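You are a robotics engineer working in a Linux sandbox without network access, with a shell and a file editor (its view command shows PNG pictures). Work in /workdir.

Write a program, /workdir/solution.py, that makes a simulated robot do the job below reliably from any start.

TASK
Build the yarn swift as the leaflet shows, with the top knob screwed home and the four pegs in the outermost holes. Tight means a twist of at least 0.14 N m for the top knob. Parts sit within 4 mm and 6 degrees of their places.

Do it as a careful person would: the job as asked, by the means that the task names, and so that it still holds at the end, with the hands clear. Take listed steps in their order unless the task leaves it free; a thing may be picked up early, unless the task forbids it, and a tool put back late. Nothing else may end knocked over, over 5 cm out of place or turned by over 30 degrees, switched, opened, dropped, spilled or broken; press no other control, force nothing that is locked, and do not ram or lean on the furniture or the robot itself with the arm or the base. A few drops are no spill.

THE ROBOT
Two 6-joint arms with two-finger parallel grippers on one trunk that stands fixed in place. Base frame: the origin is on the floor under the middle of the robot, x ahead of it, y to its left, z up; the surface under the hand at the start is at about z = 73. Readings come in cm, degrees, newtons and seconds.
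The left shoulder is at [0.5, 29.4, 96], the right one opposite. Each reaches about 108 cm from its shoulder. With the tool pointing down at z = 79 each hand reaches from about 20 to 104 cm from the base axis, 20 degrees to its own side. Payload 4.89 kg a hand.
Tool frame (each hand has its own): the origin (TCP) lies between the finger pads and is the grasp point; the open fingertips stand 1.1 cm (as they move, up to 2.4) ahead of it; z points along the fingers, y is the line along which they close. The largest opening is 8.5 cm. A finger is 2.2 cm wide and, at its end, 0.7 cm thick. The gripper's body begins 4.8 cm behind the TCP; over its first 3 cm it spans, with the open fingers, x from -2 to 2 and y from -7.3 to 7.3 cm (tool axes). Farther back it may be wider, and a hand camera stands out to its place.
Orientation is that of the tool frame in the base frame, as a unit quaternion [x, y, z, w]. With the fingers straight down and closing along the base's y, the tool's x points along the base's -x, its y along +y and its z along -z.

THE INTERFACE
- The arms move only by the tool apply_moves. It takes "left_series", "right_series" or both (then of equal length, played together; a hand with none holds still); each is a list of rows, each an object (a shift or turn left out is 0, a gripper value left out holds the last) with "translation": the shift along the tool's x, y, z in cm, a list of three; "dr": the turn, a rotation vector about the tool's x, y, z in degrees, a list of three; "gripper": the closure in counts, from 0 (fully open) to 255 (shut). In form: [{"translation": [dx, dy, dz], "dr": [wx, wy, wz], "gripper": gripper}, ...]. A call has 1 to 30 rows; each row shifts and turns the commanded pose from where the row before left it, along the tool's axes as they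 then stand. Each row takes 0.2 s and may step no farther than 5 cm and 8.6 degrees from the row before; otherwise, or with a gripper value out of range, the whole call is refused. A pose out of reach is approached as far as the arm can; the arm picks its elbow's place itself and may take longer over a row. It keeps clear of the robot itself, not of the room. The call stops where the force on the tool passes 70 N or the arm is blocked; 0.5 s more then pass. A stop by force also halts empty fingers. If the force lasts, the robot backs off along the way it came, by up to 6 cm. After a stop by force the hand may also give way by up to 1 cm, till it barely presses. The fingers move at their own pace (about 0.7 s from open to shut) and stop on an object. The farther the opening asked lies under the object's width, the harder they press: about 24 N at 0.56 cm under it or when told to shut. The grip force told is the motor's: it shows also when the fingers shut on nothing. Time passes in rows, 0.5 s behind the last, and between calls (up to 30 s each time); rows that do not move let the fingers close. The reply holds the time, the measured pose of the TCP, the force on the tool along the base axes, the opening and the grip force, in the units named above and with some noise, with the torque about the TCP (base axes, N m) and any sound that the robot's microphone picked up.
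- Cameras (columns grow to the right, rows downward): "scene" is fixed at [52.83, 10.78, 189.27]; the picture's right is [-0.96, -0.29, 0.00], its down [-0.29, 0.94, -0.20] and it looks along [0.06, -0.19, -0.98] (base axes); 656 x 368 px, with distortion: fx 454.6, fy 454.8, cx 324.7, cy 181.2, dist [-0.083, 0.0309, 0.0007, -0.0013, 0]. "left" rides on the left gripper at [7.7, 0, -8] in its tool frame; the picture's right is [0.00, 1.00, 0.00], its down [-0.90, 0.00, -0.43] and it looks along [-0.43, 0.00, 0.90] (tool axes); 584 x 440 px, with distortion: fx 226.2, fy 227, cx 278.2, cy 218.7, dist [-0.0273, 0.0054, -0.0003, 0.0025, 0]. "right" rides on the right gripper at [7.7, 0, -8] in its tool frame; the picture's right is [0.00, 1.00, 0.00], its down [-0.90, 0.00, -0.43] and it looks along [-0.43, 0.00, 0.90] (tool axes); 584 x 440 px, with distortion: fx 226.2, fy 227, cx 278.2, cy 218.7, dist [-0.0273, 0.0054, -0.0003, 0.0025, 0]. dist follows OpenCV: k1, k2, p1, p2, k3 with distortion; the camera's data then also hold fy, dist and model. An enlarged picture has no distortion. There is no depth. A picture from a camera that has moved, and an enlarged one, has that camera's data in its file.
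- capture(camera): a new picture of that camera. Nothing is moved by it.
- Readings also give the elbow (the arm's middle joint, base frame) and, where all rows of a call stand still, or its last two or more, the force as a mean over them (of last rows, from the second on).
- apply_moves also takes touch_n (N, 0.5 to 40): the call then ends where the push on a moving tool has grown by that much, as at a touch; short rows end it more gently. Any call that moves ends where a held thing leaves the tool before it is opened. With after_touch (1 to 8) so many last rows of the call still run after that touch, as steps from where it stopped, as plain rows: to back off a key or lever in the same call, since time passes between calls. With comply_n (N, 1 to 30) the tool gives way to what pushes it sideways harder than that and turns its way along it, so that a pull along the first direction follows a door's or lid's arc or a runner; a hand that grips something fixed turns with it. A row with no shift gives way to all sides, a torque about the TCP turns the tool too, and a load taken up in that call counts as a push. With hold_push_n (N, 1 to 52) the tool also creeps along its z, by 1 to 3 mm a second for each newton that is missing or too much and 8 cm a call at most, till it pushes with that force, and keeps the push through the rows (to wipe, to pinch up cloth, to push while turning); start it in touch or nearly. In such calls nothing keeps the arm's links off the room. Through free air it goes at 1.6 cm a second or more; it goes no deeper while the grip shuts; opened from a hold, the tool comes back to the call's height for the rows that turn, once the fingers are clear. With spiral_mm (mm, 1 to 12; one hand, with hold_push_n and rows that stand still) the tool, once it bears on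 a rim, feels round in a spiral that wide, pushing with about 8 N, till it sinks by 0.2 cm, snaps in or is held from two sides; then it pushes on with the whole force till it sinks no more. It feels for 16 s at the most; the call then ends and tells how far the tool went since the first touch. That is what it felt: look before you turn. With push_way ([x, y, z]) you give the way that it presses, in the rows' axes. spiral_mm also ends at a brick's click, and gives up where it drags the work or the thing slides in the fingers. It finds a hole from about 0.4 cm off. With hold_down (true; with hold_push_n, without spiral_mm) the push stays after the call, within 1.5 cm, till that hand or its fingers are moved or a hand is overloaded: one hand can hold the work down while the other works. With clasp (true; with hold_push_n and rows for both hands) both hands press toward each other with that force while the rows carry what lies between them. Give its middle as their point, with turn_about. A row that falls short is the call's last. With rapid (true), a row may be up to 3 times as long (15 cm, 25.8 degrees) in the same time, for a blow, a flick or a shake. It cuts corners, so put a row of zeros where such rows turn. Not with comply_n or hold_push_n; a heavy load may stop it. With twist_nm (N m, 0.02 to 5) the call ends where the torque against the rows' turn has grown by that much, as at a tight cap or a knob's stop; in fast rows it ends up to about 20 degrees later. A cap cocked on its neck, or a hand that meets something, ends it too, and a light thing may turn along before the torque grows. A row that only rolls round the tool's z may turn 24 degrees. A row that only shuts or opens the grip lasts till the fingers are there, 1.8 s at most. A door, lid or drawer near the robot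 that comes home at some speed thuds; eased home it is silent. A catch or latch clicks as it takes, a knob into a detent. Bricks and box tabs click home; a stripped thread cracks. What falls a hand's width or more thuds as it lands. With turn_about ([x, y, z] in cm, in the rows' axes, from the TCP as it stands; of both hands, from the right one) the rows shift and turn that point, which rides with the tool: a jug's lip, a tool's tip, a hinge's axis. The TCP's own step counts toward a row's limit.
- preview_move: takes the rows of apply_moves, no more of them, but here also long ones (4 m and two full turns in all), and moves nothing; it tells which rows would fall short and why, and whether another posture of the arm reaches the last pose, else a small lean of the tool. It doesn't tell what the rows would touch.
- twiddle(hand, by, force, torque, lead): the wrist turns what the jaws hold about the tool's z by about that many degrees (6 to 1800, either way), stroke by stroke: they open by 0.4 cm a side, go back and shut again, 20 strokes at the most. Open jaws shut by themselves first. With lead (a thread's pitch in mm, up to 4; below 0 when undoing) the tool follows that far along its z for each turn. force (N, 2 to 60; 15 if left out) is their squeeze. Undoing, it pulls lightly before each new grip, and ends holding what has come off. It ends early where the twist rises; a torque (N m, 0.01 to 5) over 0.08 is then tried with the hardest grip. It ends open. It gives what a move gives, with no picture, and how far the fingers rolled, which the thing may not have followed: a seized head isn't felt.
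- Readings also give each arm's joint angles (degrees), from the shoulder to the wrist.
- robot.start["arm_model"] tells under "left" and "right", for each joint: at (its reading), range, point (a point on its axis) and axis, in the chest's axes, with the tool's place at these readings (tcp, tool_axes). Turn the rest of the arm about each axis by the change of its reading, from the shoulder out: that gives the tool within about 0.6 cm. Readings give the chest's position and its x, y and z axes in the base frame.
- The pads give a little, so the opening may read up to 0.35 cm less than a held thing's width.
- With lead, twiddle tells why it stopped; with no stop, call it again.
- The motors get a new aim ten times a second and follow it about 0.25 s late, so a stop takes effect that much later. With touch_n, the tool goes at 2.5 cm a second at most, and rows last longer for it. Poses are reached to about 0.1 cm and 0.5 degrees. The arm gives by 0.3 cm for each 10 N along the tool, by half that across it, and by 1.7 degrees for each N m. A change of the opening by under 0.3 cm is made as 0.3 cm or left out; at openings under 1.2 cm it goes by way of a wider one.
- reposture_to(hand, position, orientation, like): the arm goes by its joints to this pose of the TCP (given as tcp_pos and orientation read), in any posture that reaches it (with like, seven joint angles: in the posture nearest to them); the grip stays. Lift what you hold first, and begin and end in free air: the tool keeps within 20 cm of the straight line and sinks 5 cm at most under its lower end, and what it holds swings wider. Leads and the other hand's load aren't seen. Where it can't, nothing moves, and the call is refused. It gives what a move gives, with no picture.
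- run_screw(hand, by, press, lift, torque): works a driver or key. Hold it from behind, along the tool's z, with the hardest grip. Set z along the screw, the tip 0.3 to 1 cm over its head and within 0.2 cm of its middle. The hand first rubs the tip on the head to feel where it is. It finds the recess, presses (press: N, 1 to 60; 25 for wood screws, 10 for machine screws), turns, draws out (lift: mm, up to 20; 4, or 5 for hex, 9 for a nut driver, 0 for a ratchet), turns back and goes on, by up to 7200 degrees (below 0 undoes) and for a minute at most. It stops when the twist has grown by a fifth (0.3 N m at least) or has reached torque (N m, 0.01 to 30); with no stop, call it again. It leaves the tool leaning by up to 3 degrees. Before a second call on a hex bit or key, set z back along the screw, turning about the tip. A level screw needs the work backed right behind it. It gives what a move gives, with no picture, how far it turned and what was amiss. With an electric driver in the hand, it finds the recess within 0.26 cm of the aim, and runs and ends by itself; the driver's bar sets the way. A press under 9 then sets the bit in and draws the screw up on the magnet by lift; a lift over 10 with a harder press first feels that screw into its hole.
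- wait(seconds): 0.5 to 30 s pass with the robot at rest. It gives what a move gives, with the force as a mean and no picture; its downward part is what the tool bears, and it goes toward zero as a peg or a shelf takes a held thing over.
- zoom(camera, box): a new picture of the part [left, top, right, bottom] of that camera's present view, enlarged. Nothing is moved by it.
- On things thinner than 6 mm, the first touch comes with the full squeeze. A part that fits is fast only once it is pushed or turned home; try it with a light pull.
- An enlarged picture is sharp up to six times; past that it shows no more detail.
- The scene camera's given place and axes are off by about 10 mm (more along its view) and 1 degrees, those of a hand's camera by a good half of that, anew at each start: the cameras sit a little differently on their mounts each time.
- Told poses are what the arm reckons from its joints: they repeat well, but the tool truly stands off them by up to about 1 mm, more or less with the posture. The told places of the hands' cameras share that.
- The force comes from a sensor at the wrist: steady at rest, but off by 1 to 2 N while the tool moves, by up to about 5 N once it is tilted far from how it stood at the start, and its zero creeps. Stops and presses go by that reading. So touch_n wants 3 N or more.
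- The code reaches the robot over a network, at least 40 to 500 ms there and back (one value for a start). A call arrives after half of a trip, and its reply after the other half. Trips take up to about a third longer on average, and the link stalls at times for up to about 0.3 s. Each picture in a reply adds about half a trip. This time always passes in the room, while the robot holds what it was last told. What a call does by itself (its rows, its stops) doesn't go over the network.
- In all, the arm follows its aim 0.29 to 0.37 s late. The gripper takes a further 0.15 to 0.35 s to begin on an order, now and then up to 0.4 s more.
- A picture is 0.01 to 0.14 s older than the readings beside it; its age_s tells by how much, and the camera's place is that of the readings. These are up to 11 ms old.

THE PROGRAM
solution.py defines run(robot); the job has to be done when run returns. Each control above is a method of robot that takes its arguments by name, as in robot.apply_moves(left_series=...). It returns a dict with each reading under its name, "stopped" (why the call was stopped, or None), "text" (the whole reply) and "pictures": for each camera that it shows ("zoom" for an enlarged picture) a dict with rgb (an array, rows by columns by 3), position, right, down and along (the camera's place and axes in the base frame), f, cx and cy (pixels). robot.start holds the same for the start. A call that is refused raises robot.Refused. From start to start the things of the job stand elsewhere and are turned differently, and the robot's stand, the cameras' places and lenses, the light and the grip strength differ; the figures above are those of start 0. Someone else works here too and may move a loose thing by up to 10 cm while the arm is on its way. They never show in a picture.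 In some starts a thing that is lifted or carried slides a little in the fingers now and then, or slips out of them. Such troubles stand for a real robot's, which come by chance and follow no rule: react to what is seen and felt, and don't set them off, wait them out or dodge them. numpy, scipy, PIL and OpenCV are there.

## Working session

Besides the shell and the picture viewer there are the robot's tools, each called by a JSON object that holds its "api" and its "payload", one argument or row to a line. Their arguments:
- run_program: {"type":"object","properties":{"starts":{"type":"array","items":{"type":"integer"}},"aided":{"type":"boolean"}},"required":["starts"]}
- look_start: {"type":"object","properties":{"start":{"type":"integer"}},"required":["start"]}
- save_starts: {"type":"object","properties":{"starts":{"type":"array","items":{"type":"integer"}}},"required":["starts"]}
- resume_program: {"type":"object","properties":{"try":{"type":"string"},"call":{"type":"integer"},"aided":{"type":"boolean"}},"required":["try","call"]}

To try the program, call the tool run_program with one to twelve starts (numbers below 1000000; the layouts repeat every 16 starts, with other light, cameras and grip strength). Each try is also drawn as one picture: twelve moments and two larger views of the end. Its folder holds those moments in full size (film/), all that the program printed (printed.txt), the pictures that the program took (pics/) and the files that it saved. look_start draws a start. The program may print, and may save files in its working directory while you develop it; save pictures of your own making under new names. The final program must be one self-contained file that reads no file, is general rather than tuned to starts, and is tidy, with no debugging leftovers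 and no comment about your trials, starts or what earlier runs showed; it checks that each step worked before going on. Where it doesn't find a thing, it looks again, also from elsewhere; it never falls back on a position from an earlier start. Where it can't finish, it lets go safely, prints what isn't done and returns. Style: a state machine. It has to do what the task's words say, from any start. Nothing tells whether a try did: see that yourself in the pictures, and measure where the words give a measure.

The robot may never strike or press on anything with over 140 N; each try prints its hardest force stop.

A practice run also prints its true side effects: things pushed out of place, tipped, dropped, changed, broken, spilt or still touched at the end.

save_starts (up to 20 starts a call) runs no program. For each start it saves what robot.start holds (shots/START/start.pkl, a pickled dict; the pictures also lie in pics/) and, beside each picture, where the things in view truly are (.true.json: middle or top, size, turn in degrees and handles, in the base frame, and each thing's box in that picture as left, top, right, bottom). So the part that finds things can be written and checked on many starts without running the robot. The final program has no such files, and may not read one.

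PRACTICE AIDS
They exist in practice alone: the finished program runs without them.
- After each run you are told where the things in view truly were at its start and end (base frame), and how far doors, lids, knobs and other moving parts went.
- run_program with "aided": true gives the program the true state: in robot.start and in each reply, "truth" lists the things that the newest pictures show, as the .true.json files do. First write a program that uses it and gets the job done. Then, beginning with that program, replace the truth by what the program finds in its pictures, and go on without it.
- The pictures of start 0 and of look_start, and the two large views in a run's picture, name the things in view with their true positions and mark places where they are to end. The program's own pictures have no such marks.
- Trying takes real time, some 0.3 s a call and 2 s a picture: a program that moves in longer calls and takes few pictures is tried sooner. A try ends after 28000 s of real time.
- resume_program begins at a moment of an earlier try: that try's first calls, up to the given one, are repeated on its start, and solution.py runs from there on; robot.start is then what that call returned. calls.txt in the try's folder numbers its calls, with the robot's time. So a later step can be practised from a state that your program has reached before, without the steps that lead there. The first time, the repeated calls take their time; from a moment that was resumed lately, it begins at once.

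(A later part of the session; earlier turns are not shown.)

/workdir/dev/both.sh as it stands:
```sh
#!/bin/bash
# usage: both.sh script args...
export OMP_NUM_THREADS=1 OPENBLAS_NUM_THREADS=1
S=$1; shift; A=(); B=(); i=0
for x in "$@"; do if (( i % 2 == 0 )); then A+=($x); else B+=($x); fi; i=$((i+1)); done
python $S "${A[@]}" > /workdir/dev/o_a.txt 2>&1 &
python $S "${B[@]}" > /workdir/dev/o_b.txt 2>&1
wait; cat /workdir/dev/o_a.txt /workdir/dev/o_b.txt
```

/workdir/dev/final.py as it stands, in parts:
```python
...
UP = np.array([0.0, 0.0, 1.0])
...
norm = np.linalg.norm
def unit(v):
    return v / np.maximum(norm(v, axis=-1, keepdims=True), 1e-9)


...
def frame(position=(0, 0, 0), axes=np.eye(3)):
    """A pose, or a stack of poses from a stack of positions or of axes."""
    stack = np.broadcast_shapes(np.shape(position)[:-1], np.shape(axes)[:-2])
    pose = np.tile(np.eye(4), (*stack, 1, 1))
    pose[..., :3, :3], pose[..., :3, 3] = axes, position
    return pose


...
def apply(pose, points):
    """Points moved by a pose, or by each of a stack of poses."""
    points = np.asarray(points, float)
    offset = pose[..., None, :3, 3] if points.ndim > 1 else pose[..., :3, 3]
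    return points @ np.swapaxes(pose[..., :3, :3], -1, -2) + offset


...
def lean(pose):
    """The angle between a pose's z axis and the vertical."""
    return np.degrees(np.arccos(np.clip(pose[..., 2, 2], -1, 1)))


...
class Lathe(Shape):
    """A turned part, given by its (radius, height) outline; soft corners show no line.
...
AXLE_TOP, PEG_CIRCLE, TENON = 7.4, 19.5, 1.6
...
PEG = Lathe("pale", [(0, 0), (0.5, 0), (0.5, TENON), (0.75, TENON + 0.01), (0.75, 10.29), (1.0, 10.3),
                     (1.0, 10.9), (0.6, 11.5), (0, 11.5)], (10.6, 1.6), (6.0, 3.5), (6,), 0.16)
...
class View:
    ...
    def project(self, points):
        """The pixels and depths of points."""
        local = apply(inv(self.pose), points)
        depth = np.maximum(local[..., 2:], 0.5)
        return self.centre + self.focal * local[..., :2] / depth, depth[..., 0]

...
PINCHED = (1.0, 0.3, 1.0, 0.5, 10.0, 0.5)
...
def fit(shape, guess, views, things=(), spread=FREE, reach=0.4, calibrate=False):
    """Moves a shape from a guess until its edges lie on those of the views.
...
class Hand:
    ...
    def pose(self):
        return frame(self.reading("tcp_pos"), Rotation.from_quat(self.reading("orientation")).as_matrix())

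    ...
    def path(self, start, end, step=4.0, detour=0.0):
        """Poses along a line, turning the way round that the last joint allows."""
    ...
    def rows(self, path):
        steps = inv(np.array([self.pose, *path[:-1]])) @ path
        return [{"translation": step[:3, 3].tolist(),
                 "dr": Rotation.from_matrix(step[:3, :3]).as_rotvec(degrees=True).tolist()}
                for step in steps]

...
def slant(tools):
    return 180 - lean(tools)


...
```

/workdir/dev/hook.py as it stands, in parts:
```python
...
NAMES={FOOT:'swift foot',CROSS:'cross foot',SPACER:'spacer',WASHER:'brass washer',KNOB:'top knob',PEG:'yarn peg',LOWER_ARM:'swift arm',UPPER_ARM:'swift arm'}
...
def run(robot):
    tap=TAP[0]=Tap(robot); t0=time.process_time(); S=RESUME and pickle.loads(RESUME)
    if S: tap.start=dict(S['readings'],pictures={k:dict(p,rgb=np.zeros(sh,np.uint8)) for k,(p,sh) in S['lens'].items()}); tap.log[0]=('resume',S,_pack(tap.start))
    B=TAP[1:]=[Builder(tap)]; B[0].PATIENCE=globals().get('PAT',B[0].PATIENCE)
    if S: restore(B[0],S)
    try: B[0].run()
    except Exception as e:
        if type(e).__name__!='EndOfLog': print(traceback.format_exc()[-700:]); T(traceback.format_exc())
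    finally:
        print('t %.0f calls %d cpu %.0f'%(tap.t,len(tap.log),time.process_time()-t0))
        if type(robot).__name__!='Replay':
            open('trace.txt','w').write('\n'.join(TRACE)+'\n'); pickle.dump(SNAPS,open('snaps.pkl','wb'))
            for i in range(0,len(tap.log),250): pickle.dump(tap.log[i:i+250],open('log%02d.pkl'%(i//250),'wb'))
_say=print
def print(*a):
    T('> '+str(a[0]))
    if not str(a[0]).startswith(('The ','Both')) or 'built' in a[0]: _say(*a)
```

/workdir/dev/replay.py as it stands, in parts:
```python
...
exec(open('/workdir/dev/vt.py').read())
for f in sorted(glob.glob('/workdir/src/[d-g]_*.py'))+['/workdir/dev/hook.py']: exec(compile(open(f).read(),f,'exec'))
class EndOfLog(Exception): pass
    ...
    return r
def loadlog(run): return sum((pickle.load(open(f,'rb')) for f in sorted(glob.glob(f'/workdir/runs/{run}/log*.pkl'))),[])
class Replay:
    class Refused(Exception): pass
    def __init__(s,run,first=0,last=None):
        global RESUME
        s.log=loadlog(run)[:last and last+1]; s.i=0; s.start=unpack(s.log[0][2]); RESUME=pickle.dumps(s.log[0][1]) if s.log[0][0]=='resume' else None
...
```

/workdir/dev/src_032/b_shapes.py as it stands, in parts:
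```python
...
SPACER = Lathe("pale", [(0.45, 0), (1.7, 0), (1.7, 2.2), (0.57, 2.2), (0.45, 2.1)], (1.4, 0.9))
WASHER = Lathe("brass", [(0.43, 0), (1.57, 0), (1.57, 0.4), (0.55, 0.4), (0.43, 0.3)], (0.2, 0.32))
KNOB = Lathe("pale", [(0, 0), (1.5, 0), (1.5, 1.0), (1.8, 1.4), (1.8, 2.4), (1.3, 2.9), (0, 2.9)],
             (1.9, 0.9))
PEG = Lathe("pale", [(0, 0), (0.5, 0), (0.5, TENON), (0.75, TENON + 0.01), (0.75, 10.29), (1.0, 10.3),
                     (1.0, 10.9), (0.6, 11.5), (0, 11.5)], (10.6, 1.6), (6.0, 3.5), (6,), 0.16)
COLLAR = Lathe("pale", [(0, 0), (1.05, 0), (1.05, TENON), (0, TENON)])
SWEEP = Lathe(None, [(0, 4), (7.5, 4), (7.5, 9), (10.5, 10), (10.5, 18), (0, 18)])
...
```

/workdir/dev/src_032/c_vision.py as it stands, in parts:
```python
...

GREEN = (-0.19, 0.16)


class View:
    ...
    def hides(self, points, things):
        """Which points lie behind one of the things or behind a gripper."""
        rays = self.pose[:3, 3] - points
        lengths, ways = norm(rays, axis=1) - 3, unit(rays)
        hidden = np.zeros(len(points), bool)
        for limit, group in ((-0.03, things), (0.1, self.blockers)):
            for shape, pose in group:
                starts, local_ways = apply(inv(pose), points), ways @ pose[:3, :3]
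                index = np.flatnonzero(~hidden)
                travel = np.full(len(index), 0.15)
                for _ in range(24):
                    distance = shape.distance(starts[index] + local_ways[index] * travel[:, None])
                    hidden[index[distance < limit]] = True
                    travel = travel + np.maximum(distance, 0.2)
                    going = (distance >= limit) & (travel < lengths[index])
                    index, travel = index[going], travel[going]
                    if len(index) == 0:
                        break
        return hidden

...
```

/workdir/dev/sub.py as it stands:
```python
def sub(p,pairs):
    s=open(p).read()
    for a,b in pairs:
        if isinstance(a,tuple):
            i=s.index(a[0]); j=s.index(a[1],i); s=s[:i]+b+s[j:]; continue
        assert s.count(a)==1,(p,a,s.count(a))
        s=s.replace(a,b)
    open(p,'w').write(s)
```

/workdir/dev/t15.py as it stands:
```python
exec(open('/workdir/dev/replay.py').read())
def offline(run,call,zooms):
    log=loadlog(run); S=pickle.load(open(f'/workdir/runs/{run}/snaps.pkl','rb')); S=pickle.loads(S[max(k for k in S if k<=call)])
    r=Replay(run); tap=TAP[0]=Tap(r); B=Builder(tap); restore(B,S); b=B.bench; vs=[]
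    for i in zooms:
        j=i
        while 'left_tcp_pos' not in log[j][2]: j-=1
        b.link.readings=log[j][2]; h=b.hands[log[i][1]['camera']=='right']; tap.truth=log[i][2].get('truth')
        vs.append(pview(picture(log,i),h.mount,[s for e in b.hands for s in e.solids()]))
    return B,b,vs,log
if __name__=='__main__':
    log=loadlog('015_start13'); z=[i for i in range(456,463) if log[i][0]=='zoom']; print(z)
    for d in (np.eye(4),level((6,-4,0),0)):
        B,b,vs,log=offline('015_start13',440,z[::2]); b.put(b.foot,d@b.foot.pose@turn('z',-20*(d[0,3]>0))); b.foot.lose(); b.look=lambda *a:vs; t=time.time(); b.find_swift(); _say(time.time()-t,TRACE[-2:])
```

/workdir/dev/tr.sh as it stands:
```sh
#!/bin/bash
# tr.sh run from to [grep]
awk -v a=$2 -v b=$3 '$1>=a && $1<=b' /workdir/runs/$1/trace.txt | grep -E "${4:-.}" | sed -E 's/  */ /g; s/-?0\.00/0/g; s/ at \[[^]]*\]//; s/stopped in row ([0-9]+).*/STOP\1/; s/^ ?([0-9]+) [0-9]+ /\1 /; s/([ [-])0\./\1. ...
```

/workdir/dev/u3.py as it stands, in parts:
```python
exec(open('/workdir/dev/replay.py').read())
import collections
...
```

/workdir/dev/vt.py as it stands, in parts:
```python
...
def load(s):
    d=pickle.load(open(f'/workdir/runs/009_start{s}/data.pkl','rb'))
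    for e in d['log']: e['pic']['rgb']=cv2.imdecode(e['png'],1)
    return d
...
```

View /workdir/dev/m.png

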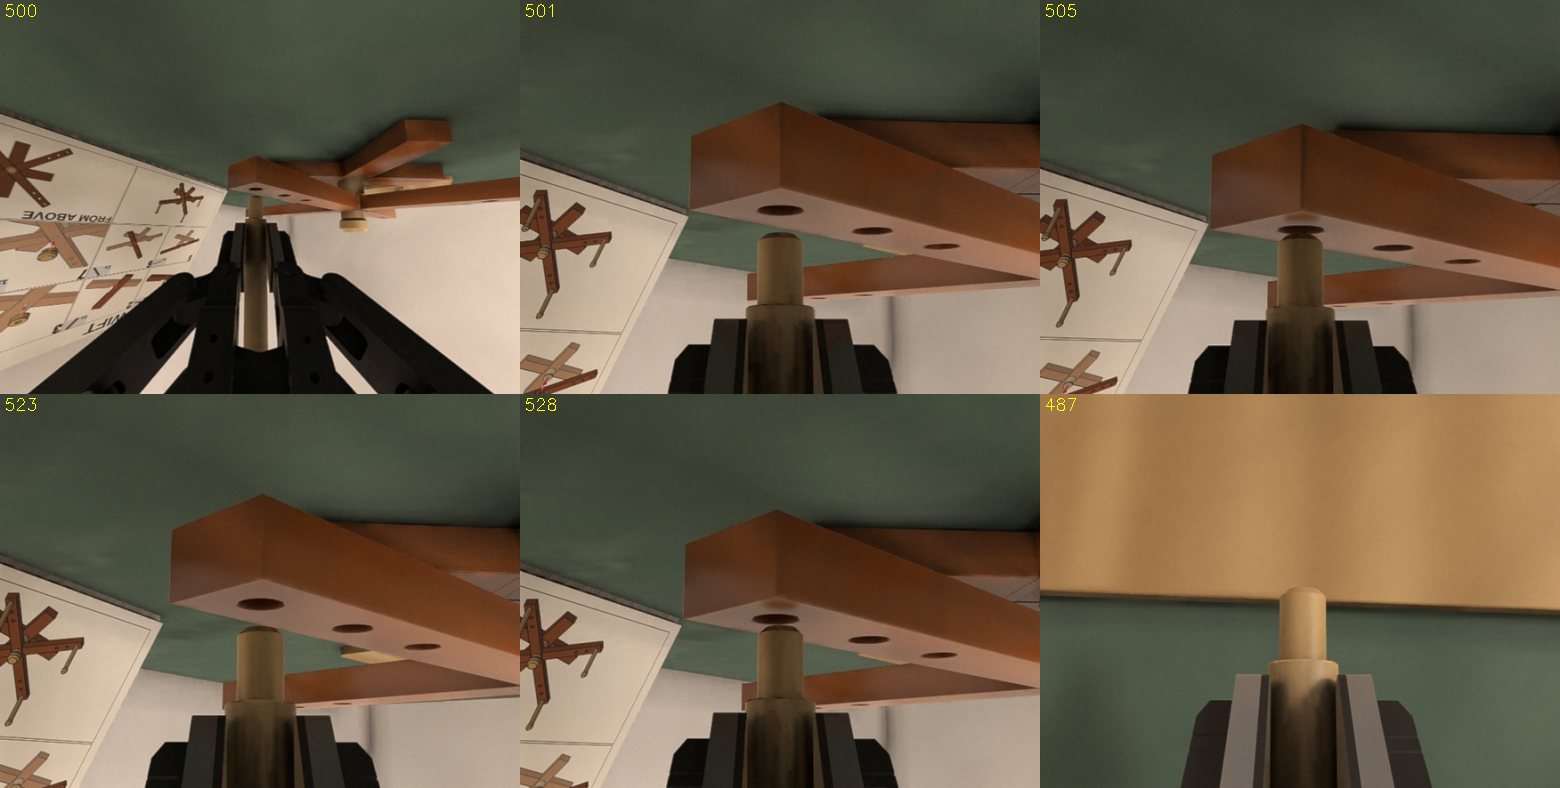

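```bash
cd /workdir && for r in runs/01[5-8]_* runs/028*; do n=$(grep -E "hold peg" $r/trace.txt 2>/dev/null| awk '{v=$NF; sub(/\]/,"",v); if (v+0<9) print $1}' | tr '\n' ' '); [ -n "$n" ] && echo $(basename $r) $n; done; dev/tr.sh 018_start119 790 882 "hold|stick" | head -24; dev/tr.sh 028_start124 36 62 "hold|stick"
```

```text
017_start103 499 502 504 507 510 514 518 520 523 526 529 534 538 540 543 546 549 554
017_start98 759
018_start113 722 726 728 731 734 737 742
018_start119 668 671 673 676 679 683 797 800 803 805 808 812 816 819 821 824 827 830 835 839 841 844 847 851 855 857 860 863 866 871 950 953 955 958 961 965 969 972 974 977 980 983 988 992 995 997 1000 1004 1008 1011 1013 1016 1019 1023
018_start124 783 786 789 792 794 797 800 803 808 812 815 817 820 824
028_start124 38 43 47 50 54 59
797 hold peg in q0.73 y-132 l83.3 E[-.01 .04 .56] tl88 in [2.38 .03 3.67]
800 hold peg in q0.68 y-165 l3.6 E[.32 .03 0] tl5 in [2.22 .01 4.04]
803 hold peg in q0.71 y-164 l0.2 E[.37 .12 .08] tl1 in [2.18 .03 4.10]
805 hold peg in q0.70 y-164 l0.0 E[.39 .12 .08] tl1 in [2.17 .03 4.13]
808 hold peg in q0.72 y-164 l0.1 E[.42 .15 .08] tl1 in [2.12 .01 4.18]
812 hold peg in q0.70 y-164 l0.2 E[.42 .15 .06] tl1 in [2.12 .03 4.20]
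812 stick False tip [-.01 -.01 1.84]
816 hold peg in q0.66 y121 l3.1 E[.30 -.45 -.01] tl2 in [2.23 0 4.05]
819 hold peg in q0.72 y121 l0.1 E[.42 -.64 .09] tl1 in [2.08 .01 4.20]
821 hold peg in q0.71 y121 l2.7 E[.40 -.62 .11] tl1 in [1.94 0 4.40]
824 hold peg in q0.68 y121 l2.3 E[.39 -.69 .07] tl1 in [2.06 .02 4.21]
827 hold peg in q0.69 y121 l0.1 E[.40 -.74 .06] tl1 in [2.02 0 4.32]
830 hold peg in q0.75 y121 l0.5 E[.38 -.64 .10] tl1 in [2.03 .01 4.27]
835 hold peg in q0.71 y121 l0.9 E[.30 -.58 .09] tl0 in [2.14 -.01 4.14]
835 stick False tip [.11 .20 1.79]
839 hold peg in q0.71 y121 l0.3 E[.38 -.69 .09] tl1 in [2.07 -.01 4.24]
841 hold peg in q0.71 y121 l1.6 E[.40 -.74 .09] tl1 in [1.96 -.02 4.42]
844 hold peg in q0.70 y121 l1.6 E[.45 -.73 .12] tl0 in [2.04 0 4.27]
847 hold peg in q0.74 y121 l0.2 E[.40 -.72 .10] tl1 in [2.02 .02 4.30]
851 hold peg in q0.67 y121 l0.7 E[.31 -.56 .07] tl1 in [2.16 .02 4.06]
851 stick False tip [.20 .20 1.74]
855 hold peg in q0.72 y121 l0.9 E[.36 -.70 .15] tl2 in [2.07 -.03 4.27]
857 hold peg in q0.73 y121 l0.3 E[.37 -.72 .15] tl2 in [2.09 -.03 4.23]
860 hold peg in q0.70 y121 l1.2 E[.46 -.74 .11] tl2 in [1.97 -.01 4.37]
38 hold peg in q0.54 y121 l92.4 E[-.02 .01 -.04] tl96 in [4.35 -.03 5.18]
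43 hold peg in q0.68 y-133 l2.8 E[-.02 .11 .11] tl3 in [4.44 .01 4.89]
47 hold peg in q0.68 y-133 l0.3 E[-.03 .05 .05] tl0 in [4.43 -.03 4.89]
50 hold peg in q0.69 y-133 l0.3 E[-.03 .05 .05] tl0 in [4.43 -.03 4.89]
54 hold peg in q0.68 y-133 l0.2 E[.01 .10 0] tl1 in [4.46 .02 4.95]
59 hold peg in q0.70 y-133 l0.1 E[-.05 .12 .10] tl1 in [4.43 .02 4.96]
60 stick True tip [.11 .05 1.01]
```

```bash
cd /workdir && cat > dev/u5.py <<'E'
exec(open('/workdir/dev/t15.py').read().split("if __name")[0])
ims=[]
for run,calls in (('018_start119',(808,830,847,679,961)),('017_start103',(507,526)),('018_start124',(800,)),('018_start113',(734,))):
    B,b,vs,log=offline(run,calls[0],calls)
    for c,v in zip(calls,vs):
        h=b.hands[log[c][1]['camera']=='right']
        t=min((t for t in log[c][2]['truth'] if t['name']=='yarn peg'),key=lambda t:norm(t['centre']-v.pose[:3,3]))
        tip=np.array(t['centre'])-5.75*UP; side=unit(np.cross(UP,tip-v.pose[:3,3])); out=[]
        xs=np.arange(-1.3,1.3,.005); zs=np.arange(-.5,3,.005)
        px=v.project(tip+xs[None,:,None]*side+zs[:,None,None]*UP)[0].astype(np.float32)
        im=cv2.remap(v.tones,px,None,cv2.INTER_CUBIC)
        for z0,z1,r in ((.5,.9,.5),(1.75,1.9,.75),(2.3,2.8,.75)):
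            g=norm(np.gradient(im[(zs>z0)&(zs<z1)].mean(0),axis=0),axis=1)
            e=[xs[np.argmax(g*(np.abs(xs-s*r)<.2))] for s in (-1,1)]; out.append((e[1]-e[0])/2)
        print(run,c,t['tilt'],t['size'],'dist %.1f'%norm(tip-v.pose[:3,3]),np.round(out,3).tolist())
        ims.append(cv2.remap(v.rgb,px,None,cv2.INTER_CUBIC)[::-2,::2,::-1])
cv2.imwrite('/workdir/dev/m.png',np.hstack(ims[::2]))
E
python dev/u5.py
```

```text
Traceback (most recent call last):
  File "/workdir/dev/u5.py", line 4, in <module>
    B,b,vs,log=offline(run,calls[0],calls)
               ~~~~~~~^^^^^^^^^^^^^^^^^^^^
  File "<string>", line 8, in offline
KeyError: 'camera'
```

View /workdir/dev/m.png

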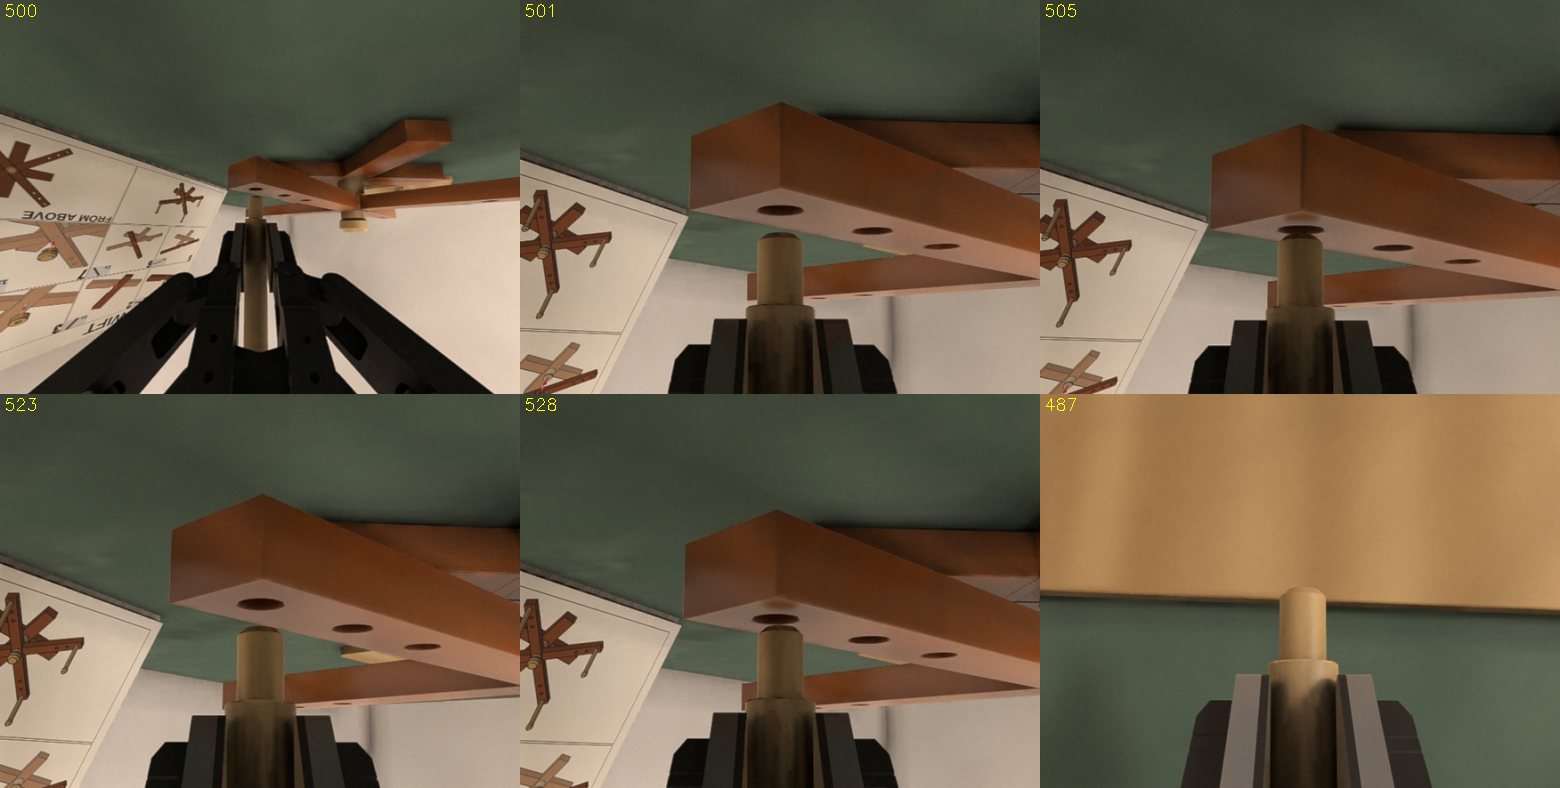

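```bash
cd /workdir && sed -i "s/^    B,b,vs,log=offline(run,calls\[0\],calls)/    log=loadlog(run); calls=[c for c in calls if log[c][0]=='zoom']; B,b,vs,log=offline(run,calls[0],calls)/" dev/u5.py && ls -la runs/018_start119/*.pkl | awk '{print $5,$9}' && python dev/u5.py
```

```text
37440697 runs/018_start119/log00.pkl
31106157 runs/018_start119/log01.pkl
27963136 runs/018_start119/log02.pkl
14983048 runs/018_start119/log04.pkl
4716469 runs/018_start119/snaps.pklTraceback (most recent call last):
  File "/workdir/dev/u5.py", line 4, in <module>
    log=loadlog(run); calls=[c for c in calls if log[c][0]=='zoom']; B,b,vs,log=offline(run,calls[0],calls)
                                                 ~~~^^^
IndexError: list index out of range
```

```bash
cd /workdir && python - <<'E'
import sys; sys.path.insert(0,'dev')
from sub import sub
sub('dev/replay.py',[("def loadlog(run): return sum((pickle.load(open(f,'rb')) for f in sorted(glob.glob(f'/workdir/runs/{run}/log*.pkl'))),[])",
"""def loadlog(run):
    L=[]; n=None
    for f in sorted(glob.glob(f'/workdir/runs/{run}/log*.pkl')):
        c=pickle.load(open(f,'rb')); n=n or (250 if int(run[:3])<33 else 125); L+=[('lost',{},{})]*(n*int(f[-6:-4])-len(L))+c
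    return L""")])
sub('dev/hook.py',[("for i in range(0,len(tap.log),250): pickle.dump(tap.log[i:i+250],open('log%02d.pkl'%(i//250),'wb'))","for i in range(0,len(tap.log),125): pickle.dump(tap.log[i:i+125],open('log%02d.pkl'%(i//125),'wb'))")])
E
for r in 017_start103 018_start124 018_start113 028_start124; do ls runs/$r/log* | tr '\n' ' '; echo; done
sed -i "s/(808,830,847,679,961)/(676,679,1004,1016,1019)/" dev/u5.py; python dev/u5.py
```

```text
runs/017_start103/log00.pkl runs/017_start103/log01.pkl runs/017_start103/log02.pkl 
runs/018_start124/log00.pkl runs/018_start124/log01.pkl runs/018_start124/log02.pkl runs/018_start124/log03.pkl runs/018_start124/log04.pkl 
runs/018_start113/log00.pkl runs/018_start113/log01.pkl runs/018_start113/log02.pkl runs/018_start113/log03.pkl 
runs/028_start124/log00.pkl 
018_start119 676 3 [2.0, 2.0, 11.5] dist 17.2 [0.52, 0.76, 0.757]
018_start119 679 3 [2.0, 2.0, 11.5] dist 17.2 [0.517, 0.757, 0.762]
018_start119 1004 3 [2.0, 2.0, 11.5] dist 14.2 [0.512, 0.77, 0.757]
018_start119 1016 2 [2.0, 2.0, 11.5] dist 14.0 [0.502, 0.752, 0.747]
018_start119 1019 3 [2.0, 2.0, 11.5] dist 14.2 [0.507, 0.757, 0.752]
017_start103 507 179 [2.0, 2.0, 11.5] dist 15.3 [0.337, 0.742, 0.74]
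017_start103 526 177 [2.0, 2.0, 11.5] dist 15.2 [0.36, 0.735, 0.742]
018_start124 800 1 [2.0, 2.0, 11.5] dist 12.3 [0.485, 0.73, 0.69]
018_start113 734 2 [2.0, 2.0, 11.5] dist 12.7 [0.517, 0.76, 0.757]
```

View /workdir/dev/m.png

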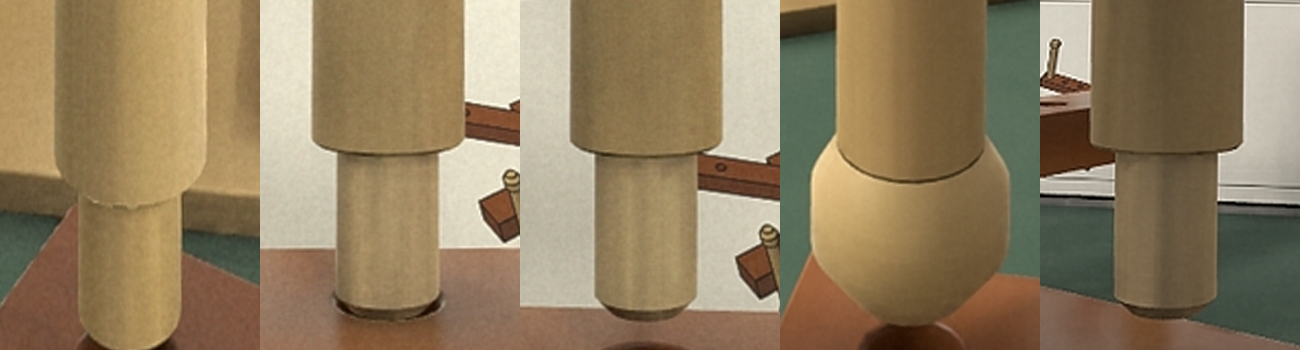

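```bash
cd /workdir && cat > dev/u6.py <<'E'
exec(open('/workdir/dev/t15.py').read().split("if __name")[0])
import re
def peg(c,neck,soft=(7,),step=.16): return Lathe("pale",[(0,0),(.5-c,0),(.5,c),(.5,TENON),(.75,TENON+.01),(.75,neck),(1,10.3),(1,10.9),(.6,11.5),(0,11.5)],(10.6,1.6),(6.,3.5),soft,step)
V={'old':PEG,'ch':peg(.1,10.29),'neck':peg(.1,9.9,(6,7)),'fine':peg(.1,9.9,(6,7),.1)}
for run in sys.argv[1:]:
    log=loadlog(run); rows=[]
    for l in open(f'/workdir/runs/{run}/trace.txt'):
        m=re.match(r' *(\d+) +\d+ +hold peg.* at \[(.*?)\].* in \[(.*?)\]',l)
        if m and int(m[1])<len(log) and log[int(m[1])][0]=='zoom' and log[int(m[1])-3][0]!='lost': rows.append((int(m[1]),np.array(m[2].split(),float),np.array(m[3].split(),float)))
    B,b,vs,log=offline(run,rows[0][0],[c+d for c,_,_ in rows for d in (-1,0)]); out={}
    for k,(c,mid,tip) in enumerate(rows):
        j=c
        while 'left_tcp_pos' not in log[j][2]: j-=1
        b.link.readings=log[j][2]; h=b.hands[log[c][1]['camera']=='right']; tip=apply(h.pose,tip); z=unit(mid-tip); y=-h.pose[:3,1]; x=unit(np.cross(y,z)); P=frame(tip,np.column_stack([x,np.cross(z,x),z]))
        ts=[t for t in log[c][2]['truth'] if t['name']=='yarn peg' and norm(t['centre']-mid)<1.5 and t['tilt']<20]
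        if not ts: continue
        t=ts[0]; views=vs[2*k:2*k+2]; ray=unit(mid-views[0].pose[:3,3]); kind=int(slant(h.pose)//30*30)
        for n,sh in V.items():
          for nv in (2,1):
            r=fit(sh,P,views[-nv:],(),PINCHED,.5); e=apply(r.pose,5.75*UP)-t['centre']
            out.setdefault((kind,n,nv),[]).append((r.quality,e@ray,lean(r.pose)-t['tilt']))
    for k,v in sorted(out.items()): _say(run,k,len(v),np.mean(v,0),np.std(v,0))
E
dev/both.sh dev/u6.py 018_start119 018_start124 018_start113
```

```text
018_start119 (0, 'ch', 1) 8 [ 0.78 -0.1  -0.04] [0.07 0.23 0.99]
018_start119 (0, 'ch', 2) 8 [ 0.74 -0.13 -0.48] [0.06 0.07 0.36]
018_start119 (0, 'fine', 1) 8 [ 0.81 -0.07 -0.01] [0.08 0.25 1.09]
018_start119 (0, 'fine', 2) 8 [ 0.75 -0.11 -0.42] [0.06 0.06 0.3 ]
018_start119 (0, 'neck', 1) 8 [ 0.78 -0.1  -0.03] [0.07 0.24 1.01]
018_start119 (0, 'neck', 2) 8 [ 0.74 -0.13 -0.47] [0.06 0.07 0.32]
018_start119 (0, 'old', 1) 8 [ 0.78 -0.04  0.16] [0.08 0.25 1.19]
018_start119 (0, 'old', 2) 8 [ 0.74 -0.15 -0.49] [0.06 0.08 0.43]
018_start119 (30, 'ch', 1) 12 [ 0.8   0.04 -0.17] [0.03 0.12 0.45]
018_start119 (30, 'ch', 2) 12 [ 0.77  0.04 -0.91] [0.01 0.06 0.57]
018_start119 (30, 'fine', 1) 12 [ 0.84  0.06 -0.13] [0.02 0.12 0.41]
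018_start119 (30, 'fine', 2) 12 [ 0.79  0.03 -0.63] [0.02 0.06 0.74]
018_start119 (30, 'neck', 1) 12 [ 0.8   0.04 -0.18] [0.03 0.12 0.45]
018_start119 (30, 'neck', 2) 12 [ 0.78  0.04 -0.74] [0.02 0.06 0.9 ]
018_start119 (30, 'old', 1) 12 [ 0.77 -0.14 -1.53] [0.02 0.12 1.57]
018_start119 (30, 'old', 2) 12 [ 0.77  0.02 -2.33] [0.01 0.06 0.71]
018_start113 (0, 'ch', 1) 17 [ 0.83 -0.13 -0.25] [0.05 0.09 0.7 ]
018_start113 (0, 'ch', 2) 17 [ 0.81 -0.09 -0.25] [0.04 0.07 0.56]
018_start113 (0, 'fine', 1) 17 [ 0.86 -0.12 -0.24] [0.05 0.08 0.7 ]
018_start113 (0, 'fine', 2) 17 [ 0.81 -0.07 -0.21] [0.04 0.06 0.54]
018_start113 (0, 'neck', 1) 17 [ 0.83 -0.13 -0.25] [0.05 0.09 0.7 ]
018_start113 (0, 'neck', 2) 17 [ 0.8  -0.08 -0.23] [0.04 0.07 0.55]
018_start113 (0, 'old', 1) 17 [ 0.83 -0.08  0.15] [0.05 0.1  1.  ]
018_start113 (0, 'old', 2) 17 [ 0.8  -0.12 -0.17] [0.04 0.08 0.63]
018_start113 (30, 'ch', 1) 3 [ 0.8  -0.05 -0.75] [0.   0.03 1.29]
018_start113 (30, 'ch', 2) 3 [ 0.74 -0.01 -0.86] [0.   0.03 0.65]
018_start113 (30, 'fine', 1) 3 [ 0.84 -0.04 -0.71] [0.   0.05 1.41]
018_start113 (30, 'fine', 2) 3 [ 0.8  -0.04 -0.82] [0.   0.02 0.81]
018_start113 (30, 'neck', 1) 3 [ 0.8  -0.05 -0.79] [0.   0.04 1.3 ]
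018_start113 (30, 'neck', 2) 3 [ 0.79 -0.05 -0.69] [0.01 0.02 0.72]
018_start113 (30, 'old', 1) 3 [ 0.76 -0.24 -0.22] [0.02 0.05 1.52]
018_start113 (30, 'old', 2) 3 [ 0.72  0.05 -1.09] [0.01 0.05 0.68]
018_start113 (60, 'ch', 1) 3 [0.74 0.14 2.7 ] [0.04 0.17 3.38]
018_start113 (60, 'ch', 2) 3 [ 0.69 -0.02  0.29] [0.06 0.13 0.64]
018_start113 (60, 'fine', 1) 3 [0.77 0.15 2.67] [0.05 0.16 3.4 ]
018_start113 (60, 'fine', 2) 3 [ 0.75 -0.06 -0.11] [0.05 0.11 1.03]
018_start113 (60, 'neck', 1) 3 [0.74 0.09 2.85] [0.04 0.19 3.26]
018_start113 (60, 'neck', 2) 3 [ 0.74 -0.06  0.08] [0.05 0.11 0.86]
018_start113 (60, 'old', 1) 3 [ 0.75 -0.1   5.72] [0.01 0.29 0.23]
018_start113 (60, 'old', 2) 3 [0.7  0.08 0.53] [0.01 0.13 0.39]
018_start124 (0, 'ch', 1) 12 [ 0.81 -0.2   0.1 ] [0.03 0.07 0.42]
018_start124 (0, 'ch', 2) 12 [ 0.79 -0.13 -0.19] [0.05 0.08 0.43]
018_start124 (0, 'fine', 1) 12 [ 0.84 -0.17  0.09] [0.04 0.06 0.4 ]
018_start124 (0, 'fine', 2) 12 [ 0.8  -0.1  -0.16] [0.05 0.08 0.45]
018_start124 (0, 'neck', 1) 12 [ 0.81 -0.21  0.1 ] [0.03 0.07 0.42]
018_start124 (0, 'neck', 2) 12 [ 0.78 -0.12 -0.18] [0.04 0.09 0.44]
018_start124 (0, 'old', 1) 12 [ 0.8  -0.17  0.33] [0.04 0.06 0.66]
018_start124 (0, 'old', 2) 12 [ 0.78 -0.16 -0.23] [0.04 0.08 0.48]
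018_start124 (30, 'ch', 1) 7 [0.69 0.2  0.38] [0.02 0.14 1.35]
018_start124 (30, 'ch', 2) 7 [0.72 0.38 0.06] [0.02 0.02 1.45]
018_start124 (30, 'fine', 1) 7 [0.72 0.16 0.65] [0.02 0.18 1.28]
018_start124 (30, 'fine', 2) 7 [0.74 0.36 0.13] [0.02 0.03 1.47]
018_start124 (30, 'neck', 1) 7 [0.69 0.2  0.38] [0.02 0.14 1.35]
018_start124 (30, 'neck', 2) 7 [0.72 0.38 0.06] [0.02 0.03 1.45]
018_start124 (30, 'old', 1) 7 [0.66 0.24 0.94] [0.03 0.28 0.98]
018_start124 (30, 'old', 2) 7 [ 0.72  0.45 -0.57] [0.02 0.11 1.5 ]
018_start124 (60, 'ch', 1) 6 [0.69 0.23 1.91] [0.02 0.08 1.63]
018_start124 (60, 'ch', 2) 6 [0.74 0.35 0.98] [0.02 0.03 1.01]
018_start124 (60, 'fine', 1) 6 [0.72 0.26 1.41] [0.02 0.05 0.79]
018_start124 (60, 'fine', 2) 6 [0.75 0.34 1.14] [0.02 0.04 0.95]
018_start124 (60, 'neck', 1) 6 [0.69 0.23 1.91] [0.02 0.08 1.63]
018_start124 (60, 'neck', 2) 6 [0.74 0.35 0.98] [0.02 0.03 1.02]
018_start124 (60, 'old', 1) 6 [0.66 0.26 2.94] [0.03 0.26 2.72]
018_start124 (60, 'old', 2) 6 [0.74 0.46 1.79] [0.01 0.07 1.03]
```

```bash
cd /workdir && python - <<'E'
import sys; sys.path.insert(0,'dev')
from sub import sub
sub('src/b_shapes.py',[(('PEG = Lathe(','COLLAR = '),'''PEG = Lathe("pale", [(0, 0), (0.4, 0), (0.5, 0.1), (0.5, TENON), (0.75, TENON + 0.01), (0.75, 9.9),
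                     (1.0, 10.3), (1.0, 10.9), (0.6, 11.5), (0, 11.5)],
            (10.6, 1.6), shaft=(6.0, 3.5), soft=(6, 7))
''')])
sub('src/c_vision.py',[("for limit, group in ((-0.03, things), (0.1, self.blockers)):","for limit, first, group in ((-0.03, 0.15, things), (0.1, BEHIND, self.blockers)):"),("np.full(len(index), 0.15)","np.full(len(index), first)"),("GREEN = (-0.19, 0.16)","GREEN = (-0.19, 0.16)\nBEHIND = 0.15")])
E
grep -n "^PEG = " -A4 src/b_shapes.py
cat > dev/u7.py <<'E'
exec(open('/workdir/dev/t15.py').read().split("if __name")[0])
import re
SH={'peg in':PEG,'spacer':SPACER,'washer':WASHER,'knob':KNOB}
out={}
for run in sys.argv[1:]:
    log=loadlog(run); rows=[]
    for l in open(f'/workdir/runs/{run}/trace.txt'):
        m=re.match(r' *(\d+) +\d+ +hold (peg in|spacer|washer|knob).* at \[(.*?)\].* in \[(.*?)\]',l)
        if m and int(m[1])<len(log) and log[int(m[1])][0]=='zoom' and log[int(m[1])-3][0]!='lost': rows.append((int(m[1]),SH[m[2]],np.array(m[3].split(),float),np.array(m[4].split(),float)))
    B,b,vs,log=offline(run,rows[0][0],[r[0]+d for r in rows for d in (-1,0)])
    for k,(c,sh,mid,tip) in enumerate(rows):
        j=c
        while 'left_tcp_pos' not in log[j][2]: j-=1
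        b.link.readings=log[j][2]; h=b.hands[log[c][1]['camera']=='right']; tip=apply(h.pose,tip); z=unit(mid-tip); y=-h.pose[:3,1]; x=unit(np.cross(y,z)); P=frame(tip,np.column_stack([x,np.cross(z,x),z]))
        ts=[t for t in log[c][2]['truth'] if t['name']==NAMES[sh] and norm(t['centre']-mid)<1.5 and t['tilt']<20]
        if not ts: continue
        t=ts[0]; views=vs[2*k:2*k+2]; ray=unit(mid-views[0].pose[:3,3]); kind=run[-3:] if slant(h.pose)>30 else ''
        for BEHIND in (.15,-3.):
            r=fit(sh,P,views,(),PINCHED,.5); e=apply(r.pose,sh.height/2*UP)-t['centre']
            out.setdefault((NAMES[sh],kind,BEHIND),[]).append((r.quality,e@ray,lean(r.pose)-t['tilt'],sum(len(m) for _,m in r.marks)))
for k,v in sorted(out.items()): _say(k,len(v),np.mean(v,0),np.std(v,0)[:3])
E
python dev/u7.py 018_start119 018_start124 018_start113
```

```text
266:PEG = Lathe("pale", [(0, 0), (0.4, 0), (0.5, 0.1), (0.5, TENON), (0.75, TENON + 0.01), (0.75, 9.9),
267-                     (1.0, 10.3), (1.0, 10.9), (0.6, 11.5), (0, 11.5)],
268-            (10.6, 1.6), shaft=(6.0, 3.5), soft=(6, 7))
269-COLLAR = Lathe("pale", [(0, 0), (1.05, 0), (1.05, TENON), (0, TENON)])
270-SWEEP = Lathe(None, [(0, 4), (7.5, 4), (7.5, 9), (10.5, 10), (10.5, 18), (0, 18)])
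('brass washer', '', -3.0) 15 [  0.73   0.16   0.26 288.27] [0.03 0.07 2.11]
('brass washer', '', 0.15) 15 [  0.73   0.13   0.22 300.  ] [0.03 0.06 2.06]
('spacer', '', -3.0) 9 [  0.75   0.05  -0.05 302.  ] [0.01 0.05 1.31]
('spacer', '', 0.15) 9 [  0.75   0.05  -0.08 338.  ] [0.02 0.04 1.33]
('top knob', '', -3.0) 13 [  0.79  -0.04   0.06 394.31] [0.05 0.05 0.31]
('top knob', '', 0.15) 13 [  0.78  -0.03   0.06 444.15] [0.04 0.05 0.32]
('yarn peg', '', -3.0) 37 [  0.79  -0.09  -0.25 366.16] [0.05 0.07 0.48]
('yarn peg', '', 0.15) 37 [  0.79  -0.09  -0.24 372.65] [0.05 0.07 0.48]
('yarn peg', '113', -3.0) 6 [  0.78  -0.05  -0.35 292.33] [0.05 0.08 0.95]
('yarn peg', '113', 0.15) 6 [  0.78  -0.05  -0.35 292.67] [0.05 0.08 0.95]
('yarn peg', '119', -3.0) 12 [  0.79   0.03  -0.63 303.42] [0.02 0.07 0.73]
('yarn peg', '119', 0.15) 12 [  0.79   0.04  -0.6  306.83] [0.02 0.07 0.73]
('yarn peg', '124', -3.0) 13 [  0.74   0.35   0.47 241.23] [0.02 0.03 1.3 ]
('yarn peg', '124', 0.15) 13 [  0.74   0.35   0.54 239.  ] [0.02 0.03 1.39]
```

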